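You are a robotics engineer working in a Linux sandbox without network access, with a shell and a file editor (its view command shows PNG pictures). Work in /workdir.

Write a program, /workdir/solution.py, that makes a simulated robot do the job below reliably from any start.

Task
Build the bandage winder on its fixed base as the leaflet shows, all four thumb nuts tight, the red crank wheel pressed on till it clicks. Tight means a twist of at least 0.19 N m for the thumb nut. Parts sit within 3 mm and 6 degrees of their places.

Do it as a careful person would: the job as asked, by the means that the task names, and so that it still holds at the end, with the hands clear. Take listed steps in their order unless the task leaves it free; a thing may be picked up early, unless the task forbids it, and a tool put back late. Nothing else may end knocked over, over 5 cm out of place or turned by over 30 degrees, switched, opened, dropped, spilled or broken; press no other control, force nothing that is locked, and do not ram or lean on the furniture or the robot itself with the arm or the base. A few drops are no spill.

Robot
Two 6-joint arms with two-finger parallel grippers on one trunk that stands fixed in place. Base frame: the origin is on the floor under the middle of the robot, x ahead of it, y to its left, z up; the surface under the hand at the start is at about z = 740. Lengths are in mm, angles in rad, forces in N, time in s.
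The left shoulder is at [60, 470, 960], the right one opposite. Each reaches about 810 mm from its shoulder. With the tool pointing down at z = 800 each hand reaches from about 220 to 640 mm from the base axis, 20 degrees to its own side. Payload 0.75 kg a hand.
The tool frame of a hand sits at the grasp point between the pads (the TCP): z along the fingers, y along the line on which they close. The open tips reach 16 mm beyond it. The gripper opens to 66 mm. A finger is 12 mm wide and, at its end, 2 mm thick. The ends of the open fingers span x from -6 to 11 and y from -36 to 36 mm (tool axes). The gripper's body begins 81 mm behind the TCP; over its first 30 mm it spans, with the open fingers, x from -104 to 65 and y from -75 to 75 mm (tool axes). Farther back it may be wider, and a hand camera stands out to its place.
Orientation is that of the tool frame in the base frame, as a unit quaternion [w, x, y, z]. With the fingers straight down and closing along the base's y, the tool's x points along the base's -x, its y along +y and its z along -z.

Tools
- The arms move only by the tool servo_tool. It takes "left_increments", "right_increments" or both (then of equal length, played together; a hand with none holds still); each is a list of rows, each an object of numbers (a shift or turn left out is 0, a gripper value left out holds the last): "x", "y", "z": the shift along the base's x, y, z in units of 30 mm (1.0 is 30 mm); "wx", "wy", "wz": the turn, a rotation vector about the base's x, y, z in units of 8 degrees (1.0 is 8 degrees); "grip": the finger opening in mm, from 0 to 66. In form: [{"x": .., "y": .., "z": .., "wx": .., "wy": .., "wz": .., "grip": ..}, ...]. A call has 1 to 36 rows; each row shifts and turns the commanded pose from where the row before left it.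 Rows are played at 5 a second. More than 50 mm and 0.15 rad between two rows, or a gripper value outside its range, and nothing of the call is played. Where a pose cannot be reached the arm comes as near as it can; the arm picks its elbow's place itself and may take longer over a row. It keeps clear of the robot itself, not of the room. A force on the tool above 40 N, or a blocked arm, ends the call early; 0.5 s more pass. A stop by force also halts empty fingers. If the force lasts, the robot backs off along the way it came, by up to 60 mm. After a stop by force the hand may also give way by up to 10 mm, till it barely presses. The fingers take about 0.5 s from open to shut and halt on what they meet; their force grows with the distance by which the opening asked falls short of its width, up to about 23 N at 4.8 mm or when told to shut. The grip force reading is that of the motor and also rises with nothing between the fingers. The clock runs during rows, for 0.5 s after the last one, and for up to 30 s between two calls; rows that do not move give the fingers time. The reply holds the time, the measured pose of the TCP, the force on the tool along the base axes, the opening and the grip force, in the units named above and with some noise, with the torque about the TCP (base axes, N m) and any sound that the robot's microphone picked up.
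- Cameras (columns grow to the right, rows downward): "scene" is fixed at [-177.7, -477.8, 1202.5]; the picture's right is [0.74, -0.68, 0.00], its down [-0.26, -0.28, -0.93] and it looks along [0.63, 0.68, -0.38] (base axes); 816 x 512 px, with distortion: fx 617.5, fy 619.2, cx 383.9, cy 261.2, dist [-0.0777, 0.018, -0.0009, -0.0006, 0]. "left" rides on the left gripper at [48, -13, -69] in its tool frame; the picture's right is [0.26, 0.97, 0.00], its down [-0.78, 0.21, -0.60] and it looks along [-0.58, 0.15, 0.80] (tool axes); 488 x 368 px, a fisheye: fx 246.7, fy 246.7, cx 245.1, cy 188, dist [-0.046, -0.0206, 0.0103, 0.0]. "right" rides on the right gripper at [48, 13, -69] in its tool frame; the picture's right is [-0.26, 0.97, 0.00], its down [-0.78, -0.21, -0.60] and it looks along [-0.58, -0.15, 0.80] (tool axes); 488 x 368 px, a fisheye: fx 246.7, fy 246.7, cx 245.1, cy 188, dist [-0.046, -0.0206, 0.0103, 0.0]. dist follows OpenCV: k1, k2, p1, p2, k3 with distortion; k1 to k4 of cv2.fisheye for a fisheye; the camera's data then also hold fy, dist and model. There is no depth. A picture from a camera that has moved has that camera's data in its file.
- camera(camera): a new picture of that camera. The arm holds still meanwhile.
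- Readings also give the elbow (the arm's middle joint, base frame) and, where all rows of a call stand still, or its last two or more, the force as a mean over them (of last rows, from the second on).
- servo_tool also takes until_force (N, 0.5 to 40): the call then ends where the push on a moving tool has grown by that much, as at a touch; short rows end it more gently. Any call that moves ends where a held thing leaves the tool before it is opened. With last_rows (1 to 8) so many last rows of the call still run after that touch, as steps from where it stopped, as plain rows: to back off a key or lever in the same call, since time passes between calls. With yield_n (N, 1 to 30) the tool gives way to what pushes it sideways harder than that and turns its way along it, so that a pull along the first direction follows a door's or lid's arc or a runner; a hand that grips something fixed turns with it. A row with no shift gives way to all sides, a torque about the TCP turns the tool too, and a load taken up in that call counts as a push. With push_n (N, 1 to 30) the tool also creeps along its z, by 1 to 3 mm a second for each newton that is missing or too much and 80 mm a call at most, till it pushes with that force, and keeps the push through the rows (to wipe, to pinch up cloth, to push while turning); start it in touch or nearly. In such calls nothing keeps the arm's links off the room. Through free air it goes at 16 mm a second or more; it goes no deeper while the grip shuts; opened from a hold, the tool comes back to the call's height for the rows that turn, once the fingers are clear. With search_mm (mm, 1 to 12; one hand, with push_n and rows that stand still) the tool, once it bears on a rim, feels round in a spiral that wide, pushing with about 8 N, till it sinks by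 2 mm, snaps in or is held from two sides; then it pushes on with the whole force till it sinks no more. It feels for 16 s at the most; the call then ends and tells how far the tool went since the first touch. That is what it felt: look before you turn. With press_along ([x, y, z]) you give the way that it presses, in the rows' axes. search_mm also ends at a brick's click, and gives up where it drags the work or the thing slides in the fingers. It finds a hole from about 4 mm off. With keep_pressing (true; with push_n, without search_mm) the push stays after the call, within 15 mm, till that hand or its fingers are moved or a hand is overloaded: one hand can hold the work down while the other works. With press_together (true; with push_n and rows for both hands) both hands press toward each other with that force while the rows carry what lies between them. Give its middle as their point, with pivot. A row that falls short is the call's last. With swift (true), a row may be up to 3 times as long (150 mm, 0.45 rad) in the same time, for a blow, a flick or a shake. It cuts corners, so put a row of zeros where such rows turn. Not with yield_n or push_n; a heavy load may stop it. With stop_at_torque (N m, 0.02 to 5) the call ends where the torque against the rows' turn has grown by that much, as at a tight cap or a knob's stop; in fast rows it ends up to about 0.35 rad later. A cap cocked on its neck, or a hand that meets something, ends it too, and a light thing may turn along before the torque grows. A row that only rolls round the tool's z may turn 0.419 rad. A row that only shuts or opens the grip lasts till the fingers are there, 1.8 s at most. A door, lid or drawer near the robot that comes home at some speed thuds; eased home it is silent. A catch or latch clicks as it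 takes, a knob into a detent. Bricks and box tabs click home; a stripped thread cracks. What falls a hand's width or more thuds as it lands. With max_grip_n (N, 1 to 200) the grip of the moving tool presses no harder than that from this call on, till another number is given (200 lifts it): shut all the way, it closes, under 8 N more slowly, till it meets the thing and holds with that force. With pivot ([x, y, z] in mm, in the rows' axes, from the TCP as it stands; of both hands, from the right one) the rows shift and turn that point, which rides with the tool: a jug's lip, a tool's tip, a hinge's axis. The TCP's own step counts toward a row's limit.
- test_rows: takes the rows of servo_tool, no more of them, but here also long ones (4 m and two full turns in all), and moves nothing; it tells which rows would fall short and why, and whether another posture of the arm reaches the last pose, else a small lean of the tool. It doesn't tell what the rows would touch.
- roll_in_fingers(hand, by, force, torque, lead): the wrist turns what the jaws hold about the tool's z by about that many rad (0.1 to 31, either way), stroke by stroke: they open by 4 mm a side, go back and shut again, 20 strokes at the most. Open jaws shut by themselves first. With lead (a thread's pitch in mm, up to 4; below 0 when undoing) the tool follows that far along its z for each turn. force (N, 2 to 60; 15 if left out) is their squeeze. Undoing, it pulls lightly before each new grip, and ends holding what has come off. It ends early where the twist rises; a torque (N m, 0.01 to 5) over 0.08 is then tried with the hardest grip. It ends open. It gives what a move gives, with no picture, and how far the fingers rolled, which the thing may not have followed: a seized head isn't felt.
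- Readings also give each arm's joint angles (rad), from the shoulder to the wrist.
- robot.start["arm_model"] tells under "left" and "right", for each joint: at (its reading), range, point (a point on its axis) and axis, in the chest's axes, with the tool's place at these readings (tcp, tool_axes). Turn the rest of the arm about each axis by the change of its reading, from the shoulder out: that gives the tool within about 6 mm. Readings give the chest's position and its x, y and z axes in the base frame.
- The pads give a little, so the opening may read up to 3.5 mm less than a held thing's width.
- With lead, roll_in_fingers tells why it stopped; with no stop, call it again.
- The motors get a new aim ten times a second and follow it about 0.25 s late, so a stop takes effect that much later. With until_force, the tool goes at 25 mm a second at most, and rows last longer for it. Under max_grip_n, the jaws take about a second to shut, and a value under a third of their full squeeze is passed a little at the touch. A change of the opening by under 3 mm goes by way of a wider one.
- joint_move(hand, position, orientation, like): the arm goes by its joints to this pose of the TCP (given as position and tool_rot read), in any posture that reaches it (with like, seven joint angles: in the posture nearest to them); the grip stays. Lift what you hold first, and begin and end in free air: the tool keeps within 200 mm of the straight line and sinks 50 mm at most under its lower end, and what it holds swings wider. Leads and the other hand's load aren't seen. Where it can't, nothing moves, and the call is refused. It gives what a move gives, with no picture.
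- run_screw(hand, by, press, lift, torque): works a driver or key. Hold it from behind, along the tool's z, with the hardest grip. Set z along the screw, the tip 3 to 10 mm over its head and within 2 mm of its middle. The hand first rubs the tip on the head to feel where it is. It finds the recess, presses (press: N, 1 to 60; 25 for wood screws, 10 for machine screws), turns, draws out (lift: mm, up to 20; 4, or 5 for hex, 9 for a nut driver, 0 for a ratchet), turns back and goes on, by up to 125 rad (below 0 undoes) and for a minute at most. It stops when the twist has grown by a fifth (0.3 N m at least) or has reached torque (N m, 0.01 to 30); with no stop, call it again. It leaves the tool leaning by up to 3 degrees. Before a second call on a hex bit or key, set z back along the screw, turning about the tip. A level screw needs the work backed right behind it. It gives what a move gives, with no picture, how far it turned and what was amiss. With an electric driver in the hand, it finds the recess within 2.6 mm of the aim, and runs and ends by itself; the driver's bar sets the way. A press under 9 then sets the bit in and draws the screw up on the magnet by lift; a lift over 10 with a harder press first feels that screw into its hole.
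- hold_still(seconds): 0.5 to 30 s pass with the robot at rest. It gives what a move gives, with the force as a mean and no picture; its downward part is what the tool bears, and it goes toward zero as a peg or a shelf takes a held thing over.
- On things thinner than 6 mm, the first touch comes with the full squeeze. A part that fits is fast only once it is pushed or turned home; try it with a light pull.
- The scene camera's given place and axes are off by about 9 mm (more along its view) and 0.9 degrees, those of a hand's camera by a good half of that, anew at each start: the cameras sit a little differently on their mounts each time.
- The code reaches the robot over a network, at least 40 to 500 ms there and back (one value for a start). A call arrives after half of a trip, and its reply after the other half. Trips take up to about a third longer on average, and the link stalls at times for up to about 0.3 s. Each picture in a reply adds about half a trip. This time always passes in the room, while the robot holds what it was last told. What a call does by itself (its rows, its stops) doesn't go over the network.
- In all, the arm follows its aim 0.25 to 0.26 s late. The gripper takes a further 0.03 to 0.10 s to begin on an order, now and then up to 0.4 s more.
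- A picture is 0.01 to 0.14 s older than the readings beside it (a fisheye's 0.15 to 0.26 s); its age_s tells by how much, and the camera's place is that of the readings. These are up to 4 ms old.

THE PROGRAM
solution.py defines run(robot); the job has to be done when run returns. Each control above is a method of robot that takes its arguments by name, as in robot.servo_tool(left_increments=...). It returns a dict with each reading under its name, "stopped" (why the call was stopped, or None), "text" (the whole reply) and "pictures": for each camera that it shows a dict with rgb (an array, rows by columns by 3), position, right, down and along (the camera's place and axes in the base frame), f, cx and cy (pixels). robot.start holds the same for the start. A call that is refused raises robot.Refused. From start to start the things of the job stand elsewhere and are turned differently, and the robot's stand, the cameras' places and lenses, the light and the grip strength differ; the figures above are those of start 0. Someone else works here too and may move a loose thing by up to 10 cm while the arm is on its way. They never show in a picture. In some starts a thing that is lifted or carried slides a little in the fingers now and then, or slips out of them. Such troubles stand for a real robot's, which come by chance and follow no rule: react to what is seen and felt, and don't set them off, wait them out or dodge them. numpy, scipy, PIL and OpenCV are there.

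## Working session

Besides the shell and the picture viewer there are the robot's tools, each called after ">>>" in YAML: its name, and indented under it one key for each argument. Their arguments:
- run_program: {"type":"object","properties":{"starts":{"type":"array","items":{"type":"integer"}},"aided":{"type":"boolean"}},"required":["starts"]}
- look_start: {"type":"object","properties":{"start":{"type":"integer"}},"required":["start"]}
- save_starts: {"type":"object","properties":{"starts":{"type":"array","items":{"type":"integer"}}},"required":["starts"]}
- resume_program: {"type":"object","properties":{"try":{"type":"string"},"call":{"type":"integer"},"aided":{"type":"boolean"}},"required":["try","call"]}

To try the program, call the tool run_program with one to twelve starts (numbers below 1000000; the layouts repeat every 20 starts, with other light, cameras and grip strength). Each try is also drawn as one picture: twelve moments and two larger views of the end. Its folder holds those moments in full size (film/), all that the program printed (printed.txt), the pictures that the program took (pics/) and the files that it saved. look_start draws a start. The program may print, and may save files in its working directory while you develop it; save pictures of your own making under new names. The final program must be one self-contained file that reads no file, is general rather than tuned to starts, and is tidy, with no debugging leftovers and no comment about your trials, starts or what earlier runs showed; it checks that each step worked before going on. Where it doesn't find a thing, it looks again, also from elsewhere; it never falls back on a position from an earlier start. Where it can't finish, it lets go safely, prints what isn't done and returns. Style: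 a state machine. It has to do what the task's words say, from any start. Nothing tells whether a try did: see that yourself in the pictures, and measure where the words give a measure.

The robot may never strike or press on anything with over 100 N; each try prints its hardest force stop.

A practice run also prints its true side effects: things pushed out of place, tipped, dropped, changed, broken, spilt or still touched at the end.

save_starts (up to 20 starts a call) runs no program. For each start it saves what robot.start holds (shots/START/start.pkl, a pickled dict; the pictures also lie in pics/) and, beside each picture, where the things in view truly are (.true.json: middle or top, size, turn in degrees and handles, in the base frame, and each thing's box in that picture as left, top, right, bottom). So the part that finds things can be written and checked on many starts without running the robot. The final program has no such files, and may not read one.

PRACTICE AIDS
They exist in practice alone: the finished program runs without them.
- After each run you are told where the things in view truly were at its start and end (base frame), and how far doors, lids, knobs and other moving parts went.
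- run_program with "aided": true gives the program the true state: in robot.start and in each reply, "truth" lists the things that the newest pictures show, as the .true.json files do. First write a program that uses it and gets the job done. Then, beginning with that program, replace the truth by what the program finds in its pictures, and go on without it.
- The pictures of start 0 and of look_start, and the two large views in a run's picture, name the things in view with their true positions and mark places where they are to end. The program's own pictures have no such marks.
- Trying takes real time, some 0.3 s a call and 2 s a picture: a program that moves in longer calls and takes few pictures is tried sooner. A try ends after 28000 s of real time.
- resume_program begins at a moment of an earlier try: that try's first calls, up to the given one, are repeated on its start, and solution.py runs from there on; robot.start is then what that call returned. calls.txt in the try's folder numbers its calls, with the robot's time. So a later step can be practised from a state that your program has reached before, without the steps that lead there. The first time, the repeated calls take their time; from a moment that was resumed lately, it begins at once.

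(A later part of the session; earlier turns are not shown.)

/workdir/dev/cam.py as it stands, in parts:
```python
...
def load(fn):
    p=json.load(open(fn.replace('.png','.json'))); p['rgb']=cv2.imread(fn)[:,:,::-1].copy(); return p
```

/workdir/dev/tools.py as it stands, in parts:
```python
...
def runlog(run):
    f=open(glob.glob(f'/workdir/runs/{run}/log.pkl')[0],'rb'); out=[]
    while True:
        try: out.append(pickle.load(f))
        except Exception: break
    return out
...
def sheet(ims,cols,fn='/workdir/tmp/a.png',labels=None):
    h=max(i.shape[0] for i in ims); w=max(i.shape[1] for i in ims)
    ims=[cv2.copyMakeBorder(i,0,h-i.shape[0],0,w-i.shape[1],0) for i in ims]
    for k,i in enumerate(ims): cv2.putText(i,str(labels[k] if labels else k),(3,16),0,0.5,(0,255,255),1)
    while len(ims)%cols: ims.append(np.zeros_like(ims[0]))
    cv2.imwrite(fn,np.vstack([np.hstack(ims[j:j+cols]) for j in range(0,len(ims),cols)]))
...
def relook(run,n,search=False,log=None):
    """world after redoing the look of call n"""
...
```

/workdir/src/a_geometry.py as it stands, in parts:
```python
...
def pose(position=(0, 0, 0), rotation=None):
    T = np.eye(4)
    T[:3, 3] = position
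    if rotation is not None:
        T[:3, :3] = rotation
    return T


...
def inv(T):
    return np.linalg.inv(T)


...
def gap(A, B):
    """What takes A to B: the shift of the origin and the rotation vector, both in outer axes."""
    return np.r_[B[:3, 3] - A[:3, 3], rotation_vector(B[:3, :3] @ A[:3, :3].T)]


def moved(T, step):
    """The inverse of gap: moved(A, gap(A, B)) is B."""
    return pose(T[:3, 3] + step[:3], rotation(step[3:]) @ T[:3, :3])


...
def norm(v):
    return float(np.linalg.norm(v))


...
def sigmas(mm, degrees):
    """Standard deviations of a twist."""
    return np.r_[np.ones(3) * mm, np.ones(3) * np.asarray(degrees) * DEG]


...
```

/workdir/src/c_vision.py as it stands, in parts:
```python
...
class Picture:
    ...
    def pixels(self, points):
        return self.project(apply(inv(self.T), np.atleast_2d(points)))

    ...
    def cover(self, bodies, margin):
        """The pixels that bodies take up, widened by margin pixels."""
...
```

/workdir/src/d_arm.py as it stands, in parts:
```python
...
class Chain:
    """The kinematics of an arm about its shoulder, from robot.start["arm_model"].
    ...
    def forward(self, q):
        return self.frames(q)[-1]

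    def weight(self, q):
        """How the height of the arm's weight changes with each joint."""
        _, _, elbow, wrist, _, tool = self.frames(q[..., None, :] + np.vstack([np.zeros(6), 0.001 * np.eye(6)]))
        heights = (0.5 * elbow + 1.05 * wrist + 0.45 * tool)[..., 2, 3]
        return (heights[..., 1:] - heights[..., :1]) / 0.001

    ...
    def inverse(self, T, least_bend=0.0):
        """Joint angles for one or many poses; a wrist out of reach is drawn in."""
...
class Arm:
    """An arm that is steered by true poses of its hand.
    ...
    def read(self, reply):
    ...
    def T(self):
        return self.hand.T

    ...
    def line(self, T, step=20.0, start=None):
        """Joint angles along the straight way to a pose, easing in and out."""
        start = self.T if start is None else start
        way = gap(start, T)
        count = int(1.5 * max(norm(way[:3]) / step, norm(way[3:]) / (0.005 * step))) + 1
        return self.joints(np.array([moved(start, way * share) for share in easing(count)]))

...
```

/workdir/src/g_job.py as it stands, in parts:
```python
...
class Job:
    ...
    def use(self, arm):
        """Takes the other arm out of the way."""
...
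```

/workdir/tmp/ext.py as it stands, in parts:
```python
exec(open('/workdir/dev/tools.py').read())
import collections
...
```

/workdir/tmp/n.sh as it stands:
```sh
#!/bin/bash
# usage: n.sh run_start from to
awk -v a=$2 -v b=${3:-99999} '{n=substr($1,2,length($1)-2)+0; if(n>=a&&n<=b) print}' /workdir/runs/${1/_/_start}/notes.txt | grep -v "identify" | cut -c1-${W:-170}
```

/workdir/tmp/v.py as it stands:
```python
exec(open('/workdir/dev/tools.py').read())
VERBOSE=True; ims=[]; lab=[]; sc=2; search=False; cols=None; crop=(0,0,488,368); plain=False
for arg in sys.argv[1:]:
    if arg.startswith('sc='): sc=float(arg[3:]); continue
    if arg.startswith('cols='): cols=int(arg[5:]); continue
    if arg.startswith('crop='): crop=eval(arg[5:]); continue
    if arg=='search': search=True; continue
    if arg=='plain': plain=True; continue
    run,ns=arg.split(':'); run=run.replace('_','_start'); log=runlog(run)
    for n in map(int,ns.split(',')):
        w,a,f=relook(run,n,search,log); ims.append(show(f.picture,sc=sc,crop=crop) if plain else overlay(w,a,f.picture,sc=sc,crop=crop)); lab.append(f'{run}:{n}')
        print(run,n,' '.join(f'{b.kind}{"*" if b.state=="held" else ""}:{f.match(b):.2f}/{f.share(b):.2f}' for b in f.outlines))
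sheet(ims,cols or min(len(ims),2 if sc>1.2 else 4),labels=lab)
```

View /workdir/tmp/a.png

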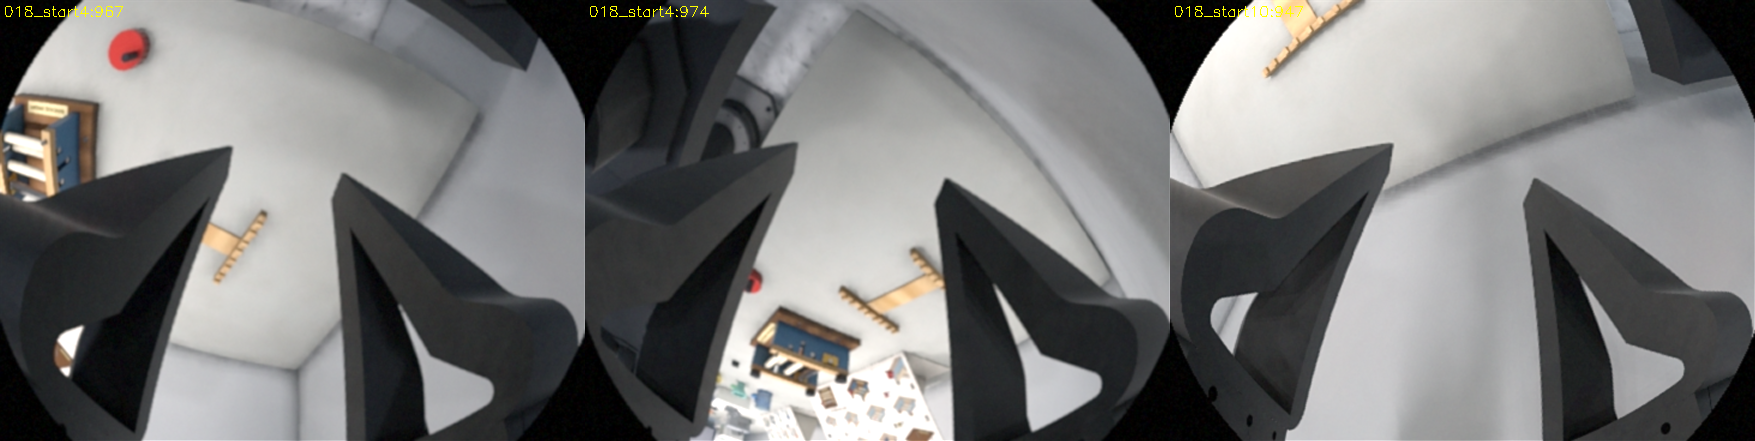

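```bash
cd /workdir; cat > tmp/wall.py <<'E'
exec(open('/workdir/dev/tools.py').read())
# top view mosaic at table level from survey pictures
ims=[]
for run in sys.argv[1:]:
    run=run.replace('_','_start'); f=open(f'/workdir/runs/{run}/log.pkl','rb'); log=[pickle.load(f) for _ in range(40)]
    xs,ys=np.meshgrid(np.arange(1100,100,-2.),np.arange(800,-700,-2.),indexing='ij'); acc=np.zeros(xs.shape+(3,)); best=np.full(xs.shape,1e9)
    for n,(name,k,o) in enumerate(log[:24]):
        if name!='camera': continue
        w,a,fit=relook(run,n,False,log); p=fit.picture
        P=np.c_[xs.ravel(),ys.ravel(),np.full(xs.size,740.)]; px=p.pixels(P).reshape(*xs.shape,2)
        ok=p.read((p.valid&~p.cover(a.fingers,12)).astype(np.float32),px)>.9; d=np.linalg.norm(P-p.T[:3,3],axis=1).reshape(xs.shape)
        m=ok&(d<best); acc[m]=p.read(p.rgb,px)[m]; best[m]=d[m]
    im=(np.clip(acc/1.7,0,1)**.7*255).astype(np.uint8)[:,:,::-1].copy()
    for y in range(-600,801,100): cv2.line(im,((800-y)//2,0),((800-y)//2,500),(0,200,0),1); cv2.putText(im,str(y),((800-y)//2,490),0,.35,(0,255,255))
    for x in range(200,1101,100): cv2.line(im,(0,(1100-x)//2),(750,(1100-x)//2),(0,200,0),1); cv2.putText(im,str(x),(0,(1100-x)//2),0,.35,(0,255,255))
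    ims.append(im)
sheet(ims,2,labels=sys.argv[1:])
E
OMP_NUM_THREADS=1 python tmp/wall.py 018_0 018_3 018_8 018_4
```

```text
(no output)
```

View /workdir/tmp/a.png

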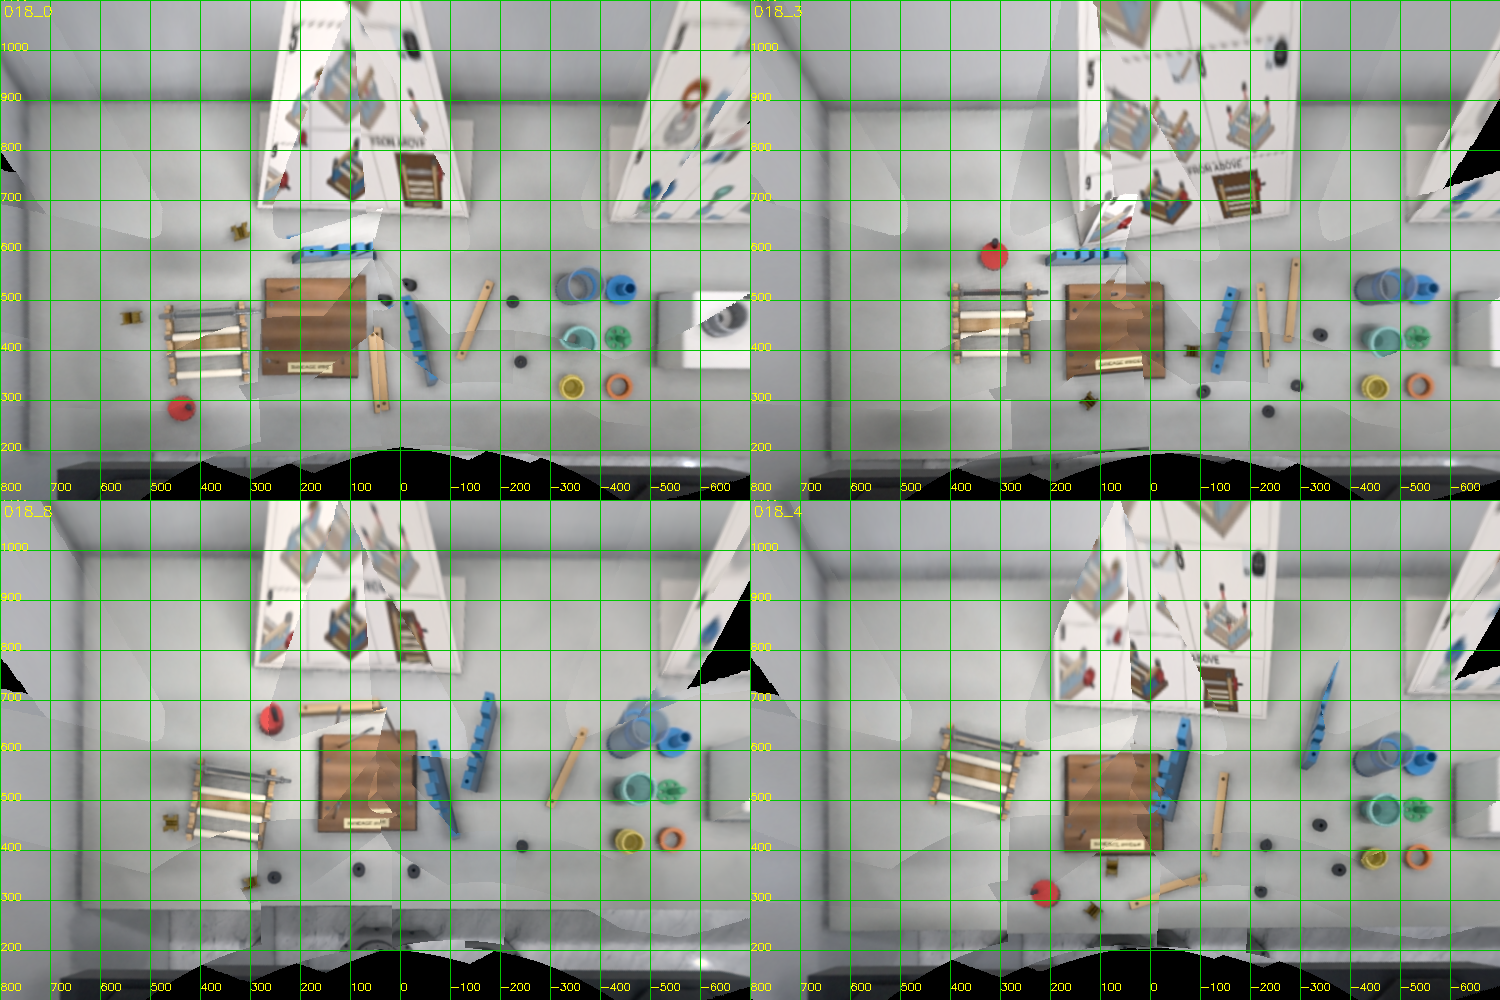

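```bash
cd /workdir; cat > tmp/fr.py <<'E'
exec(open('/workdir/dev/tools.py').read())
out={}
for i in range(12):
    log=runlog(f'018_start{i}'); st=log[0][2]
    for side in ('left','right'):
        ch=Chain(st,side)
        def rd(o):
            w,x,y,z=o[side+'_tool_rot']; return inv(ch.shoulder)@pose(o[side+'_position'],Rotation.from_quat([x,y,z,w]).as_matrix())
        q=ch.inverse(rd(st)); C=ch.forward(q+Arm.SAG*ch.weight(q)); rec=[]; C0=C
        for n,(name,k,o) in enumerate(log):
            if name=='servo_tool' and side+'_increments' in k:
                Cs=[C]
                for r in k[side+'_increments']:
                    C=moved(C,np.array([r.get(a,0) for a in ('x','y','z','wx','wy','wz')])*sigmas(30,8)); Cs.append(C)
                q1=ch.inverse(rd(o)); nxt=log[n+1][0] if n+1<len(log) else ''
                if o['stopped']: break
                rec.append(dict(n=n,Cs=np.array(Cs),c=ch.inverse(np.array(Cs)),q0=q,q1=q1,cam=nxt=='camera',w=o[side+'_gripper_width'],F=o[side+'_wrist_force'],T=o[side+'_ft_torque'],gf=o[side+'_grip_force'],text=o['text']))
                q=q1
        out[i,side]=(ch.__dict__,rec,st[side+'_joint angles'])
    del log
pickle.dump(out,open('/workdir/tmp/fr.pkl','wb'))
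for k,v in out.items(): print(k,len(v[1]))
E
OMP_NUM_THREADS=1 python tmp/fr.py | tr '\n' ' '; python - <<'E'
import pickle
o=pickle.load(open('/workdir/tmp/fr.pkl','rb'))
print(o[6,'left'][1][30]['text'])
E
```

```text
(0, 'left') 134 (0, 'right') 37 (1, 'left') 528 (1, 'right') 252 (2, 'left') 63 (2, 'right') 72 (3, 'left') 159 (3, 'right') 85 (4, 'left') 397 (4, 'right') 436 (5, 'left') 169 (5, 'right') 20 (6, 'left') 670 (6, 'right') 230 (7, 'left') 210 (7, 'right') 364 (8, 'left') 112 (8, 'right') 12 (9, 'left') 589 (9, 'right') 44 (10, 'left') 559 (10, 'right') 227 (11, 'left') 166 (11, 'right') 358 time: 261.6
left_position: [476.5, 52.8, 913.4]
left_tool_rot: [0.007, 0.997, -0.016, 0.075]
left_wrist_force: [10.2, -11.2, 1.9]
left_mean force: [9.39, -10.19, 0.36]
left_ft_torque: [0.09, 0.17, 0.0]
left_gripper_width: 16.0
left_grip_force: 20.3
left_joint angles: [0.82, 0.859, 0.0, 0.712, -0.098, 1.456, -2.349]
left_elbow: [241.7, 277.5, 1110.1]
right_position: [248.7, -435.4, 1001.6]
right_tool_rot: [0.012, 0.008, 1.0, -0.017]
right_wrist_force: [1.9, 0.7, -0.4]
right_mean force: [2.27, 0.37, -0.21]
right_ft_torque: [-0.01, -0.02, 0.02]
right_gripper_width: 23.1
right_grip_force: 0.0
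right_joint angles: [0.22, -0.557, 0.0, 2.279, -0.038, 1.405, 0.243]
right_elbow: [-47.2, -493.1, 1246.3]
left joints allow a turn about the tool's z of: [0.698, -5.411]
chest position: [-0.2, -0.0, 960.0]
chest axes: [[1.0, 0.0, 0.0], [0.0, 1.0, 0.0], [0.0, 0.0, 1.0]]
```

```bash
cd /workdir; cat > tmp/fr2.py <<'E'
exec(open('/workdir/dev/tools.py').read())
from scipy.optimize import least_squares
D=pickle.load(open('/workdir/tmp/fr.pkl','rb'))
def prep(key):
    cd,rec,_=D[key]; ch=Chain.__new__(Chain); ch.__dict__=cd
    R=[]
    for r in rec:
        rest=0
        while rest<len(r['c'])-1 and np.abs(r['c'][-1-rest]-r['c'][-2-rest]).max()<1e-7: rest+=1
        r['rest']=rest; r['wt']=ch.weight(r['c']); r['size']=np.abs(r['c']-r['c'][0]).max()
        if r['size']>1e-4 and rest>=2 and r['cam'] and len(r['c'])<33: R.append(r)
    return ch,R
def predict(R,j,p):
    out=[]
    for r in R:
        q=r['q0'][j]; w=r['wt'][:,j]/500; c=r['c'][:,j]-(p[0]*w+p[1])/1000; b=(p[2]+p[3]*np.abs(w))/1000
        for ck,bk in zip(c,b): q=min(max(q,ck-bk),ck+bk)
        out.append((r['q1'][j]-q)*1000)
    return np.array(out)
if __name__=='__main__':
  for key in D:
    ch,R=prep(key)
    if len(R)<40: continue
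    s=f'{key} {len(R):3}'
    for j in (0,1,2,3,4,5):
        p0=[Arm.SAG[j]*5e5,0,Arm.BAND[j]*1000,0]; f=least_squares(lambda p:np.r_[predict(R,j,p),(p-p0)*.01],p0,loss='soft_l1',f_scale=1.)
        e=predict(R,j,f.x); e0=predict(R,j,p0)
        s+=f' | {f.x.round(1)} {np.percentile(abs(e),[50,90]).round(1)}' if j in(1,2,4) else f' | b{f.x[2]:.1f} {np.percentile(abs(e),90):.1f}'
    print(s)
E
OMP_NUM_THREADS=1 python tmp/fr2.py
```

```text
(0, 'left')  62 | b2.5 2.9 | [12.9 -7.9  8.1  7. ] [2.5 7.8] | [-12.2 -14.1  29.7 -26.9] [ 4.5 10.7] | b2.5 4.5 | [-94.    0.6   3.1  67.8] [2.9 9.7] | b4.6 6.4
(1, 'left') 143 | b2.2 4.4 | [ 10.1 -13.2   5.9   8.8] [2.8 7.8] | [31.2 15.2 -6.1 21.6] [ 5.3 17.5] | b2.9 8.1 | [ 47.3   5.8   6.2 -24. ] [ 5.3 14.1] | b1.3 7.9
(1, 'right')  55 | b2.2 6.1 | [14.5 -8.   8.2  8.6] [3.5 9.6] | [ 75.3  57.6 -20.9  31.3] [ 7.6 17.4] | b-0.6 5.4 | [ -97.8    4.6    2.  -142.4] [ 4.  11.6] | b0.8 7.4
(2, 'left')  41 | b2.5 3.7 | [21.5  3.3 19.6  0.8] [1.9 4.6] | [ 28.4  19.8  41.9 -39. ] [3.9 6.9] | b0.9 3.0 | [-136.2    2.3    1.7  240.3] [3.  5.3] | b1.9 5.0
(2, 'right')  48 | b3.1 3.3 | [ 10.3 -17.5  -0.9  11.4] [1.8 3.7] | [ 65.7  53.8 -57.6  69.1] [2.7 6.7] | b-10.2 4.1 | [ 49.4   4.9   1.1 114.6] [3.2 7.5] | b4.0 6.2
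(3, 'left')  58 | b3.0 4.2 | [  7.8 -16.1   3.8   8.8] [1.9 6.6] | [ 65.2  46.7 -10.1  16.6] [ 4.  16.7] | b2.6 7.8 | [-37.6   6.9   3.4  35.1] [ 4.9 11.3] | b2.9 11.0
(4, 'left')  80 | b3.8 5.7 | [ 16.3 -10.1   9.8   6. ] [ 3.2 11.5] | [-50.8 -35.8 -26.7  32.2] [ 9. 21.] | b2.3 9.3 | [ -0.7  -5.8   0.1 -35.8] [ 8.9 20.7] | b6.0 12.6
(4, 'right')  96 | b3.4 4.5 | [  8.6 -31.6   2.8  10. ] [ 6.2 12.9] | [ -6.7   2.4  27.3 -25.5] [ 9.7 20.8] | b0.9 10.1 | [129.3   3.1   4.5   6.7] [ 5.7 12.5] | b4.6 13.0
(5, 'left')  67 | b1.9 4.2 | [  8.8 -15.7   7.3   8. ] [2.2 5.8] | [  5.9   0.7  15.3 -11.2] [ 3.7 12. ] | b1.9 8.2 | [-48.1   2.7   3.6 139.8] [ 3.8 11. ] | b2.4 6.4
(6, 'left') 111 | b3.2 4.5 | [  7.1 -16.    4.9   7.5] [ 4.6 28.6] | [ 53.7  33.4 -19.1  36.5] [ 7. 30.] | b5.3 10.2 | [ 23.8   7.8   9.6 -46.3] [ 5.9 17.3] | b1.7 11.5
(7, 'left')  82 | b3.0 3.3 | [ 13.7 -10.4   2.1  10.4] [2.8 7.1] | [  7.1   6.5  15.7 -10.6] [ 5.3 13.9] | b5.5 7.8 | [-27.1  -0.1   0.9 138.1] [ 5.1 13.5] | b3.5 8.9
(7, 'right')  73 | b0.8 9.1 | [ -0.9 -22.3   2.8   9.6] [ 8.5 19.8] | [103.2  64.2  20.   -8.5] [12.6 40.5] | b7.5 10.5 | [-324.5   11.6    7.    90.2] [11.7 33.7] | b-1.5 19.9
(8, 'left')  71 | b3.5 5.1 | [20.3 -5.9 14.3  5.2] [ 3.8 13.3] | [ -74.8  -72.7  100.9 -107.2] [ 6.2 22.4] | b2.0 4.2 | [-460.6   -5.6    8.1 -803.5] [3.8 8.3] | b5.0 8.1
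(9, 'left') 128 | b8.9 16.7 | [ 17.8   2.2 -19.1  21.6] [ 5.5 17.5] | [ 44.   26.1 -17.6  32.8] [10.4 31.2] | b3.1 18.2 | [-290.7   -4.5    0.7   68.9] [ 7.5 26.1] | b-0.0 20.5
(10, 'left')  90 | b3.8 7.5 | [12.7 -9.5  0.2 11. ] [ 5.5 12.5] | [12.4 12.6  2.2  8.7] [ 6.3 21.7] | b3.8 14.3 | [-98.3  -3.    6.7 -57.2] [ 7.  22.8] | b4.3 16.0
(10, 'right')  47 | b1.8 4.2 | [  7.8 -17.2   8.2   6.9] [ 4.6 12.3] | [31.7 16.6 -7.6 18.2] [11.5 36.4] | b8.0 8.4 | [ 402.9   10.2    7.9 -204.2] [ 9.6 26.3] | b2.0 8.1
(11, 'left')  71 | b3.5 3.9 | [ 10.4 -14.7   8.    7.9] [2.5 7.3] | [44.5 33.9 -9.2 16.6] [ 4.4 11.4] | b3.1 7.6 | [-111.4    4.3    1.5   -0.9] [4.6 9.3] | b2.3 10.5
(11, 'right')  72 | b3.5 4.8 | [ 11.  -25.6  10.7   5.8] [ 6.3 16.5] | [ -9.9  -3.5   9.5 -10. ] [ 8.7 26.8] | b0.2 11.0 | [   8.4   -4.5    1.7 -146.9] [ 7.2 25.9] | b6.6 11.1
```

```bash
cd /workdir; cat > tmp/fr3.py <<'E'
__name__='x'
exec(open('/workdir/tmp/fr2.py').read())
import matplotlib; matplotlib.use('Agg'); import matplotlib.pyplot as plt
fig,ax=plt.subplots(3,2,figsize=(16,10))
for a,key in zip(ax,[(6,'left'),(7,'right'),(1,'left')]):
    ch,R=prep(key); rec=D[key][1]; E=[];N=[]
    for r in rec:
        if r['rest']<1 or len(r['c'])>33: continue
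        e=np.array([predict([r],j,[Arm.SAG[j]*5e5,0,Arm.BAND[j]*1000,0])[0] for j in range(6)])/1000
        E.append(gap(ch.forward(r['q1']-e),ch.forward(r['q1']))/sigmas(1,1)); N.append(r['n'])
    E=np.array(E); a[0].plot(N,E[:,:3],'.-',lw=.4,ms=2); a[1].plot(N,E[:,3:],'.-',lw=.4,ms=2); a[0].set_ylim(-15,15); a[1].set_ylim(-3,3); a[0].grid(); a[1].grid(); a[0].set_title(str(key))
plt.tight_layout(); plt.savefig('/workdir/tmp/a.png',dpi=90)
E
OMP_NUM_THREADS=1 python tmp/fr3.py
```

```text
Traceback (most recent call last):
  File "/workdir/tmp/fr3.py", line 3, in <module>
    import matplotlib; matplotlib.use('Agg'); import matplotlib.pyplot as plt
    ^^^^^^^^^^^^^^^^^
ModuleNotFoundError: No module named 'matplotlib'
```

View /workdir/tmp/a.png

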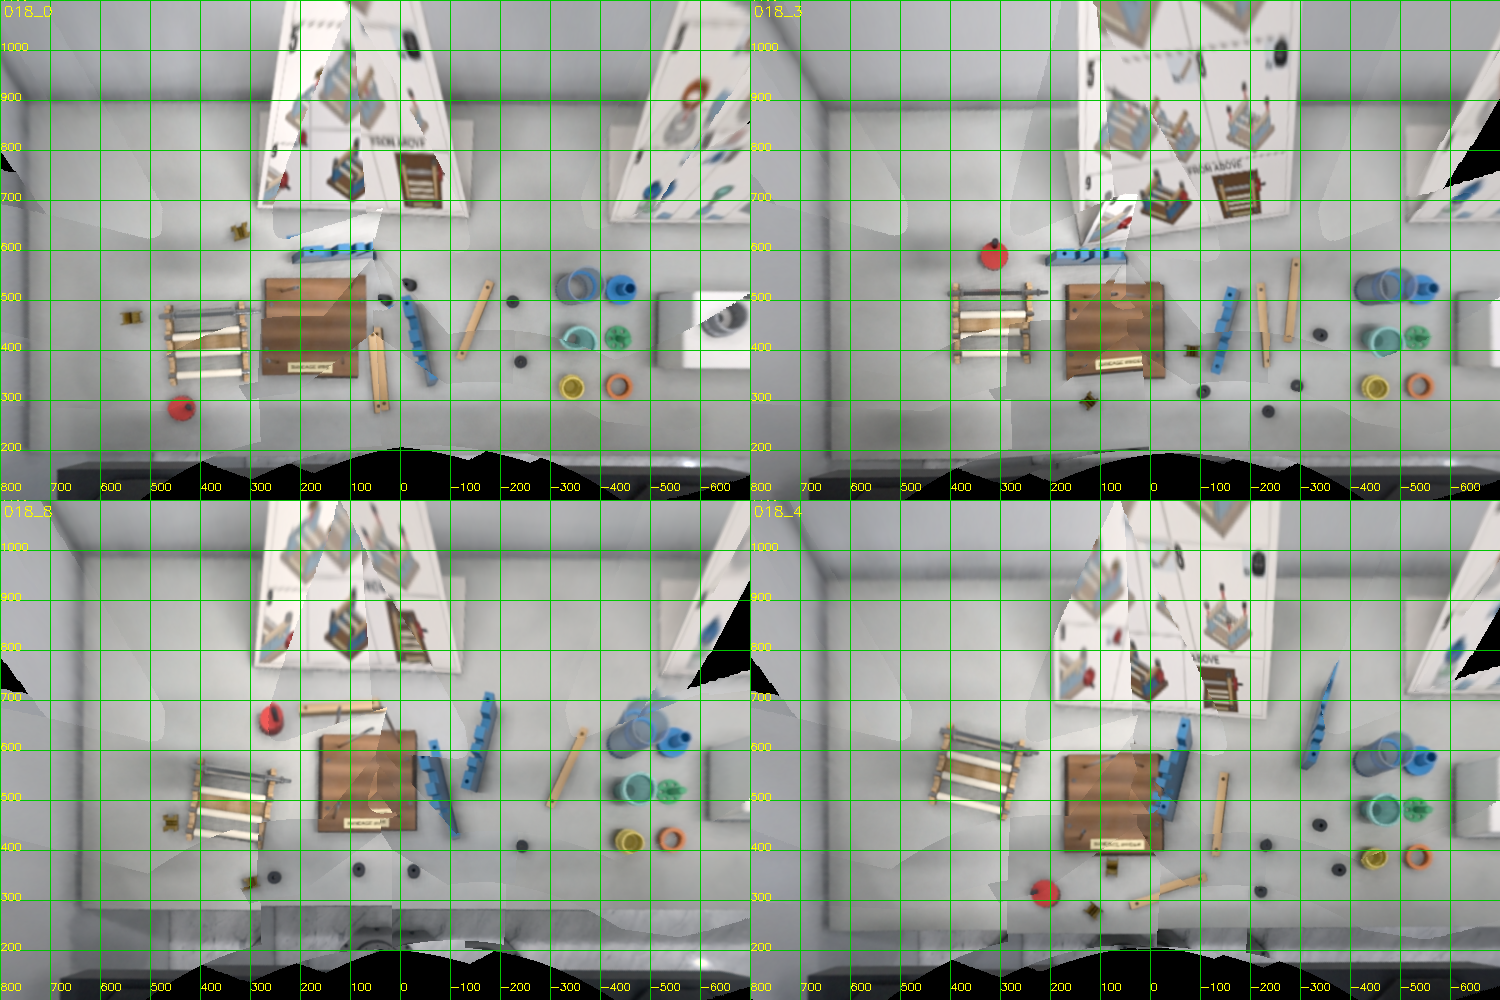

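```bash
cd /workdir; cat >> dev/tools.py <<'E'
def plot(x,Y,lo,hi,w=800,h=300,title=''):
    im=np.full((h,w,3),255,np.uint8); x=np.asarray(x,float); Y=np.asarray(Y,float).reshape(len(x),-1)
    X=30+(x-x.min())/(np.ptp(x)+1e-9)*(w-40); f=lambda y: h-15-(np.clip(y,lo,hi)-lo)/(hi-lo)*(h-30)
    for v in np.linspace(lo,hi,7): cv2.line(im,(30,int(f(v))),(w,int(f(v))),(210,210,210)); cv2.putText(im,f'{v:.3g}',(0,int(f(v))+4),0,.35,(0,0,0))
    for v in np.linspace(x.min(),x.max(),9): cv2.putText(im,f'{v:.4g}',(int(20+(v-x.min())/(np.ptp(x)+1e-9)*(w-40)),h-2),0,.35,(0,0,0))
    for k,c in zip(range(Y.shape[1]),[(0,0,220),(0,160,0),(220,0,0),(200,0,200),(0,170,200),(0,0,0)]):
        for a,b in zip(X,f(Y[:,k])): cv2.circle(im,(int(a),int(b)),1,c,-1)
    cv2.putText(im,title,(w//2,12),0,.45,(0,0,0)); return im
E
cat > tmp/fr3.py <<'E'
__name__='x'
exec(open('/workdir/tmp/fr2.py').read())
ims=[]
for key in [(6,'left'),(7,'right'),(1,'left')]:
    ch,R=prep(key); rec=D[key][1]; E=[];N=[]
    for r in rec:
        if r['rest']<1 or len(r['c'])>33: continue
        e=np.array([predict([r],j,[Arm.SAG[j]*5e5,0,Arm.BAND[j]*1000,0])[0] for j in range(6)])/1000
        E.append(gap(ch.forward(r['q1']-e),ch.forward(r['q1']))/sigmas(1,1)); N.append(r['n'])
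    E=np.array(E); ims+=[plot(N,E[:,:3],-15,15,title=str(key)),plot(N,E[:,3:],-3,3)]
sheet(ims,2)
E
OMP_NUM_THREADS=1 python tmp/fr3.py
```

```text
(no output)
```

View /workdir/tmp/a.png

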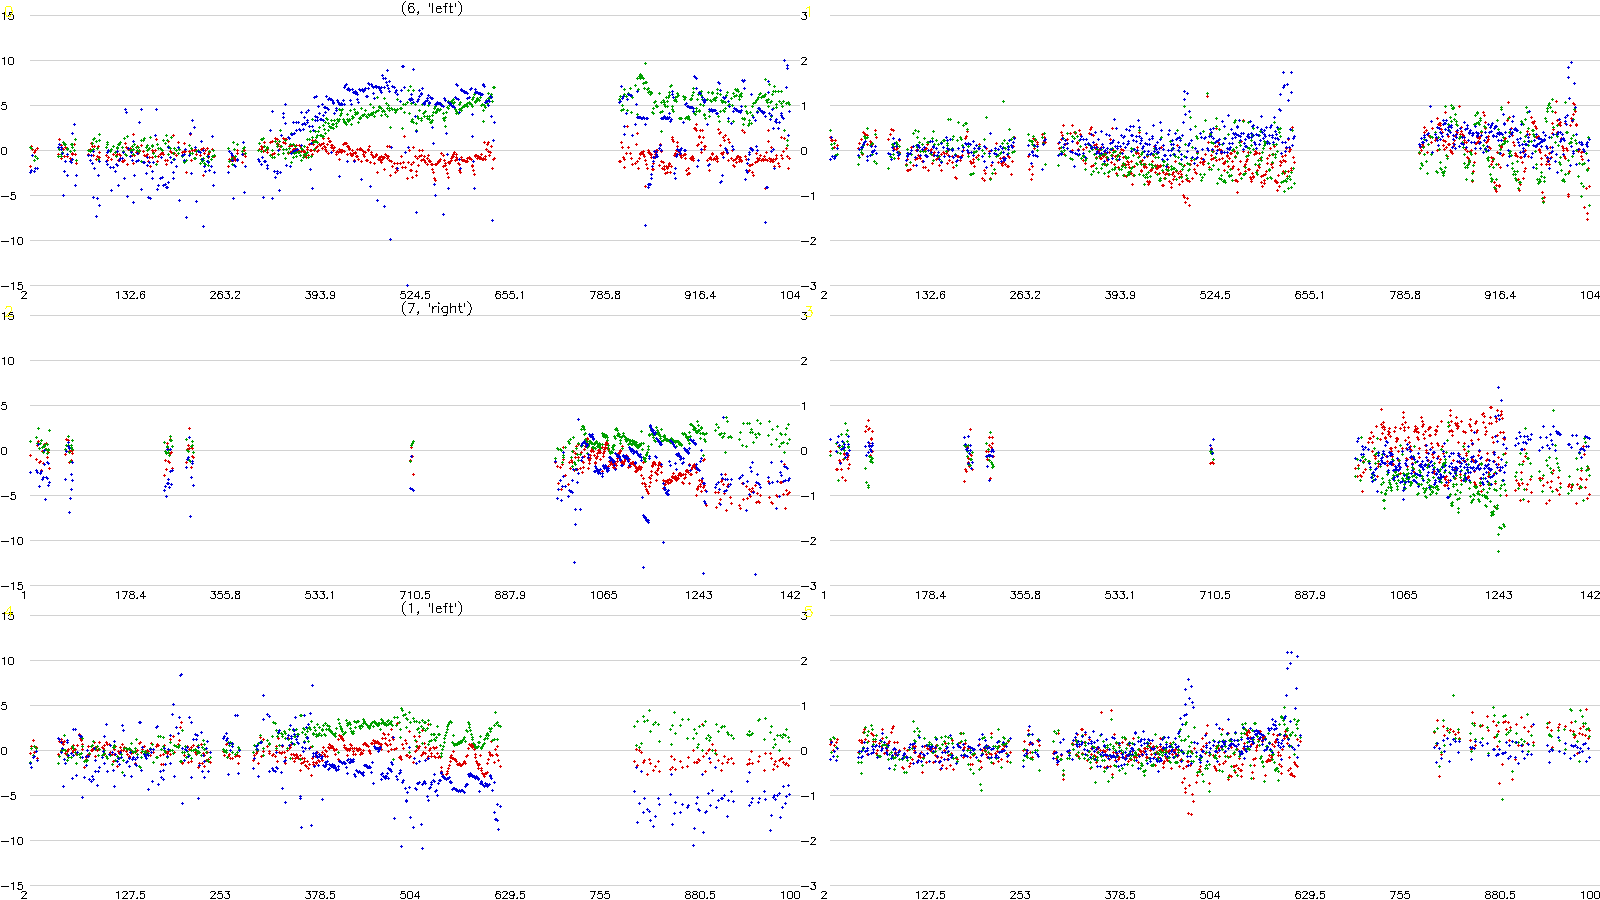

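```bash
cd /workdir; cat > tmp/fr4.py <<'E'
__name__='x'
exec(open('/workdir/tmp/fr2.py').read())
from scipy.ndimage import median_filter
rows=[]
for key in D:
    ch,R=prep(key); rec=[r for r in D[key][1] if r['rest']>=1 and len(r['c'])<=33 and r['size']>1e-4]
    if len(rec)<40: continue
    e=np.array([[predict([r],j,[Arm.SAG[j]*5e5,0,Arm.BAND[j]*1000,0])[0] for j in range(6)] for r in rec])/1000
    E=np.array([gap(ch.forward(r['q1']-x),ch.forward(r['q1'])) for r,x in zip(rec,e)]); drift=median_filter(E,(21,1),mode='nearest')
    for r,x,d,EE in zip(rec,e,drift,E):
        if not r['cam']: continue
        ee=r['q1']-ch.inverse(moved(ch.forward(r['q1']-x),d)); ee=(ee+1)%(2*np.pi)-1
        c=r['c']-Arm.SAG*r['wt']; lag=c[-1]-(r['q1']-x)   # predicted lag
        rows.append(dict(key=key,n=r['n'],e=ee*1000,z=(EE-d)[2],lag=lag*1000,move=(r['q1']-r['q0'])*1000,rest=r['rest'],N=len(c)-1-r['rest'],last=(c[-1-r['rest']]-c[-2-r['rest']])*1000,wt=r['wt'][-1]/500,w=r['w'],gf=r['gf'],bend=r['q1'][2]-ch.lean,F=r['F']))
pickle.dump(rows,open('/workdir/tmp/fr4.pkl','wb'))
A=lambda k:np.array([r[k] for r in rows])
e,lag,mv,wt,z=A('e'),A('lag'),A('move'),A('wt'),A('z')
free=A('gf')<5
ims=[]
for j in (1,2):
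    for s in (1,-1):
        m=(lag[:,j]*s>Arm.BAND[j]*990)
        ims.append(plot(np.log10(np.abs(mv[m,j])+.1),np.c_[np.where(free[m],e[m,j],99),np.where(~free[m],e[m,j],99)],-30,30,530,300,f'j{j} s{s} vs log move'))
        ims.append(plot(wt[m,j],np.c_[np.where(free[m],e[m,j],99),np.where(~free[m],e[m,j],99)],-30,30,530,300,f'j{j} s{s} vs weight'))
        ims.append(plot(np.clip(A('last')[m,j]*s,0,40),np.c_[np.where(free[m],e[m,j],99),np.where(~free[m],e[m,j],99)],-30,30,530,300,f'j{j} s{s} vs last step'))
sheet(ims,3); print(len(rows),np.percentile(z,[1,5,25,50,75,95,99]))
E
OMP_NUM_THREADS=1 python tmp/fr4.py
```

```text
1475 [-5.42 -3.01 -1.09  0.    0.97  3.38  5.81]
```

View /workdir/tmp/a.png

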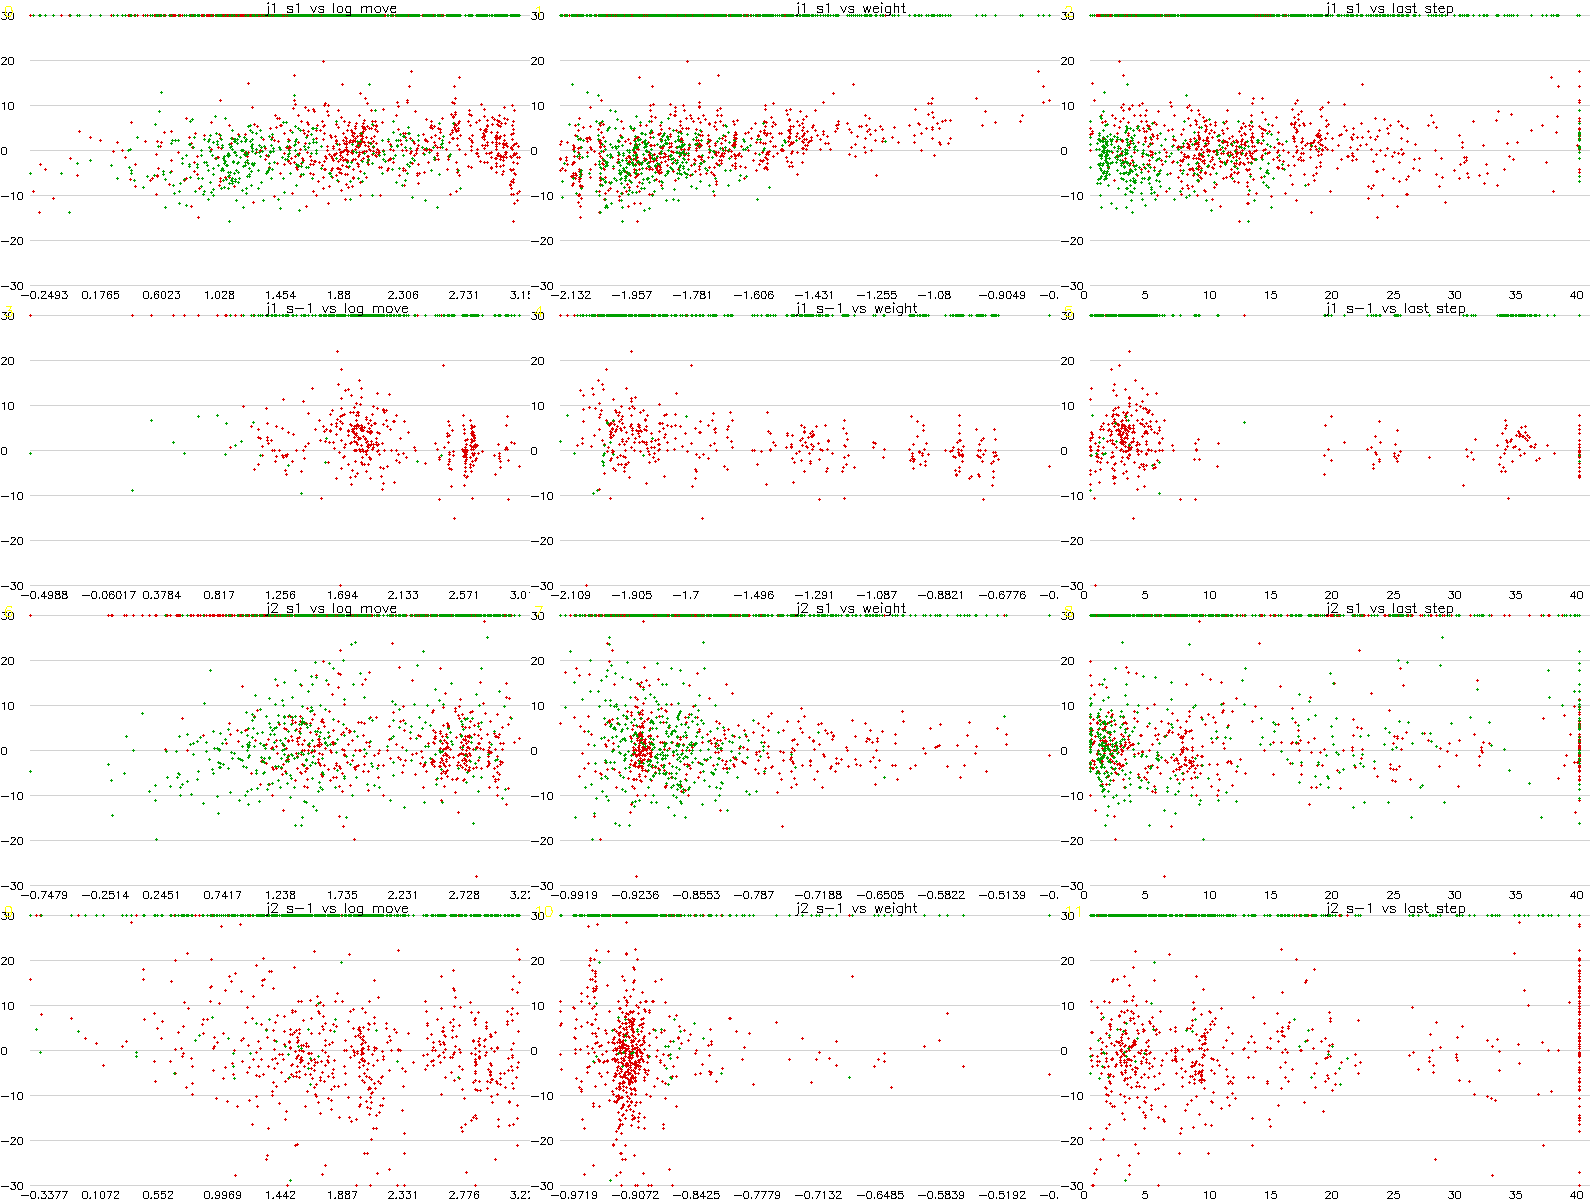

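```bash
cd /workdir; W=150 tmp/n.sh 018_7 312 330; OMP_NUM_THREADS=1 python tmp/v.py sc=1.6 018_7:322,326; grep -h "  look" runs/018_start*/notes.txt | awk '{print $3}' | sort -n | awk '{a[NR]=$1} END{for(i=1;i<=14;i++) printf a[i]" "; print ""; print a[int(NR*.05)],a[int(NR*.25)],a[int(NR*.5)],NR}'
```

```text
[312]   near 0.46 [-0.71  0.23 -0.21 -0.14 -0.28  0.36]
[314]   at [-1.62  1.86 -1.88  0.55  0.3  -0.06]
[315]   width 14.9 31.4
[316] STATE carry right clamp bar 911 262
[316]   seating 0.59
[318] load [0.38 0.34 0.35 0.33 0.32 0.29 0.33 0.28 0.27 0.15 0.35] [-0.07  0.06  0.   -0.22 -0.35 -0.55]
[318]   look 0.41 0.73 14.9 [-0.83 -2.34 48.41 -0.87 -0.19 46.22]
[318] STATE insert right clamp bar 916 267
[320] load [0.36 0.35 0.35 0.33 0.31 0.3  0.31 0.24 0.24 0.24 0.32] [-0.04  0.06  0.09  0.03 -0.37  0.03]
[320]   look 0.41 0.78 14.9 [-0.23  0.62 32.12 -0.24  0.39 30.78]
[321]   hover [ 1.2  -0.73 24.16  1.2  -1.08 24.51]
[322]   hover [-2.18  0.42 28.28 -2.18  0.8  28.13]
[323]   hover [ 1.26 -0.78 24.42  1.26 -0.96 25.06]
[324]   down [-0.46  1.74 21.73 -0.46  1.24 20.88] [1.6 0.2 5.2]
[325]   rubbed [ 1.3  -2.51  3.07  1.28 -1.46  5.06]
[326] load [ 0.09  0.08  0.08  0.08  0.16  0.07  0.25  0.05  0.23 -0.01  0.27] [ 1.15 -0.21 -1.95 -0.13 12.9  -0.31]
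[326]   look 0.0 0.77 14.9 [ 1.3  -2.41  2.93  1.28 -1.4   4.94]
[326] TROUBLE the bar is not in the fingers as it should be
[326] STATE recover right clamp bar 942 279
[327] STATE stop_over right clamp bar 951 279
[327] stopover 1.25 [320.  170.  739.9] -120.0
[329] load [0.21 0.2  0.22 0.19 0.47 0.18 0.47 0.14 0.46 0.12 0.52] [ 1.63 -0.15 -1.92 -0.18 13.69 -0.49]
[329]   look 0.53 0.55 14.9 
0.0 0.31 0.33 0.36 0.39 0.41 0.41 0.42 0.44 0.44 0.44 0.47 0.48 0.48 
0.54 0.7 0.79 572Traceback (most recent call last):
  File "/workdir/tmp/v.py", line 11, in <module>
    w,a,f=relook(run,n,search,log); ims.append(show(f.picture,sc=sc,crop=crop) if plain else overlay(w,a,f.picture,sc=sc,crop=crop)); lab.append(f'{run}:{n}')
          ~~~~~~^^^^^^^^^^^^^^^^^^
  File "<string>", line 63, in relook
AssertionError: servo_tool
```

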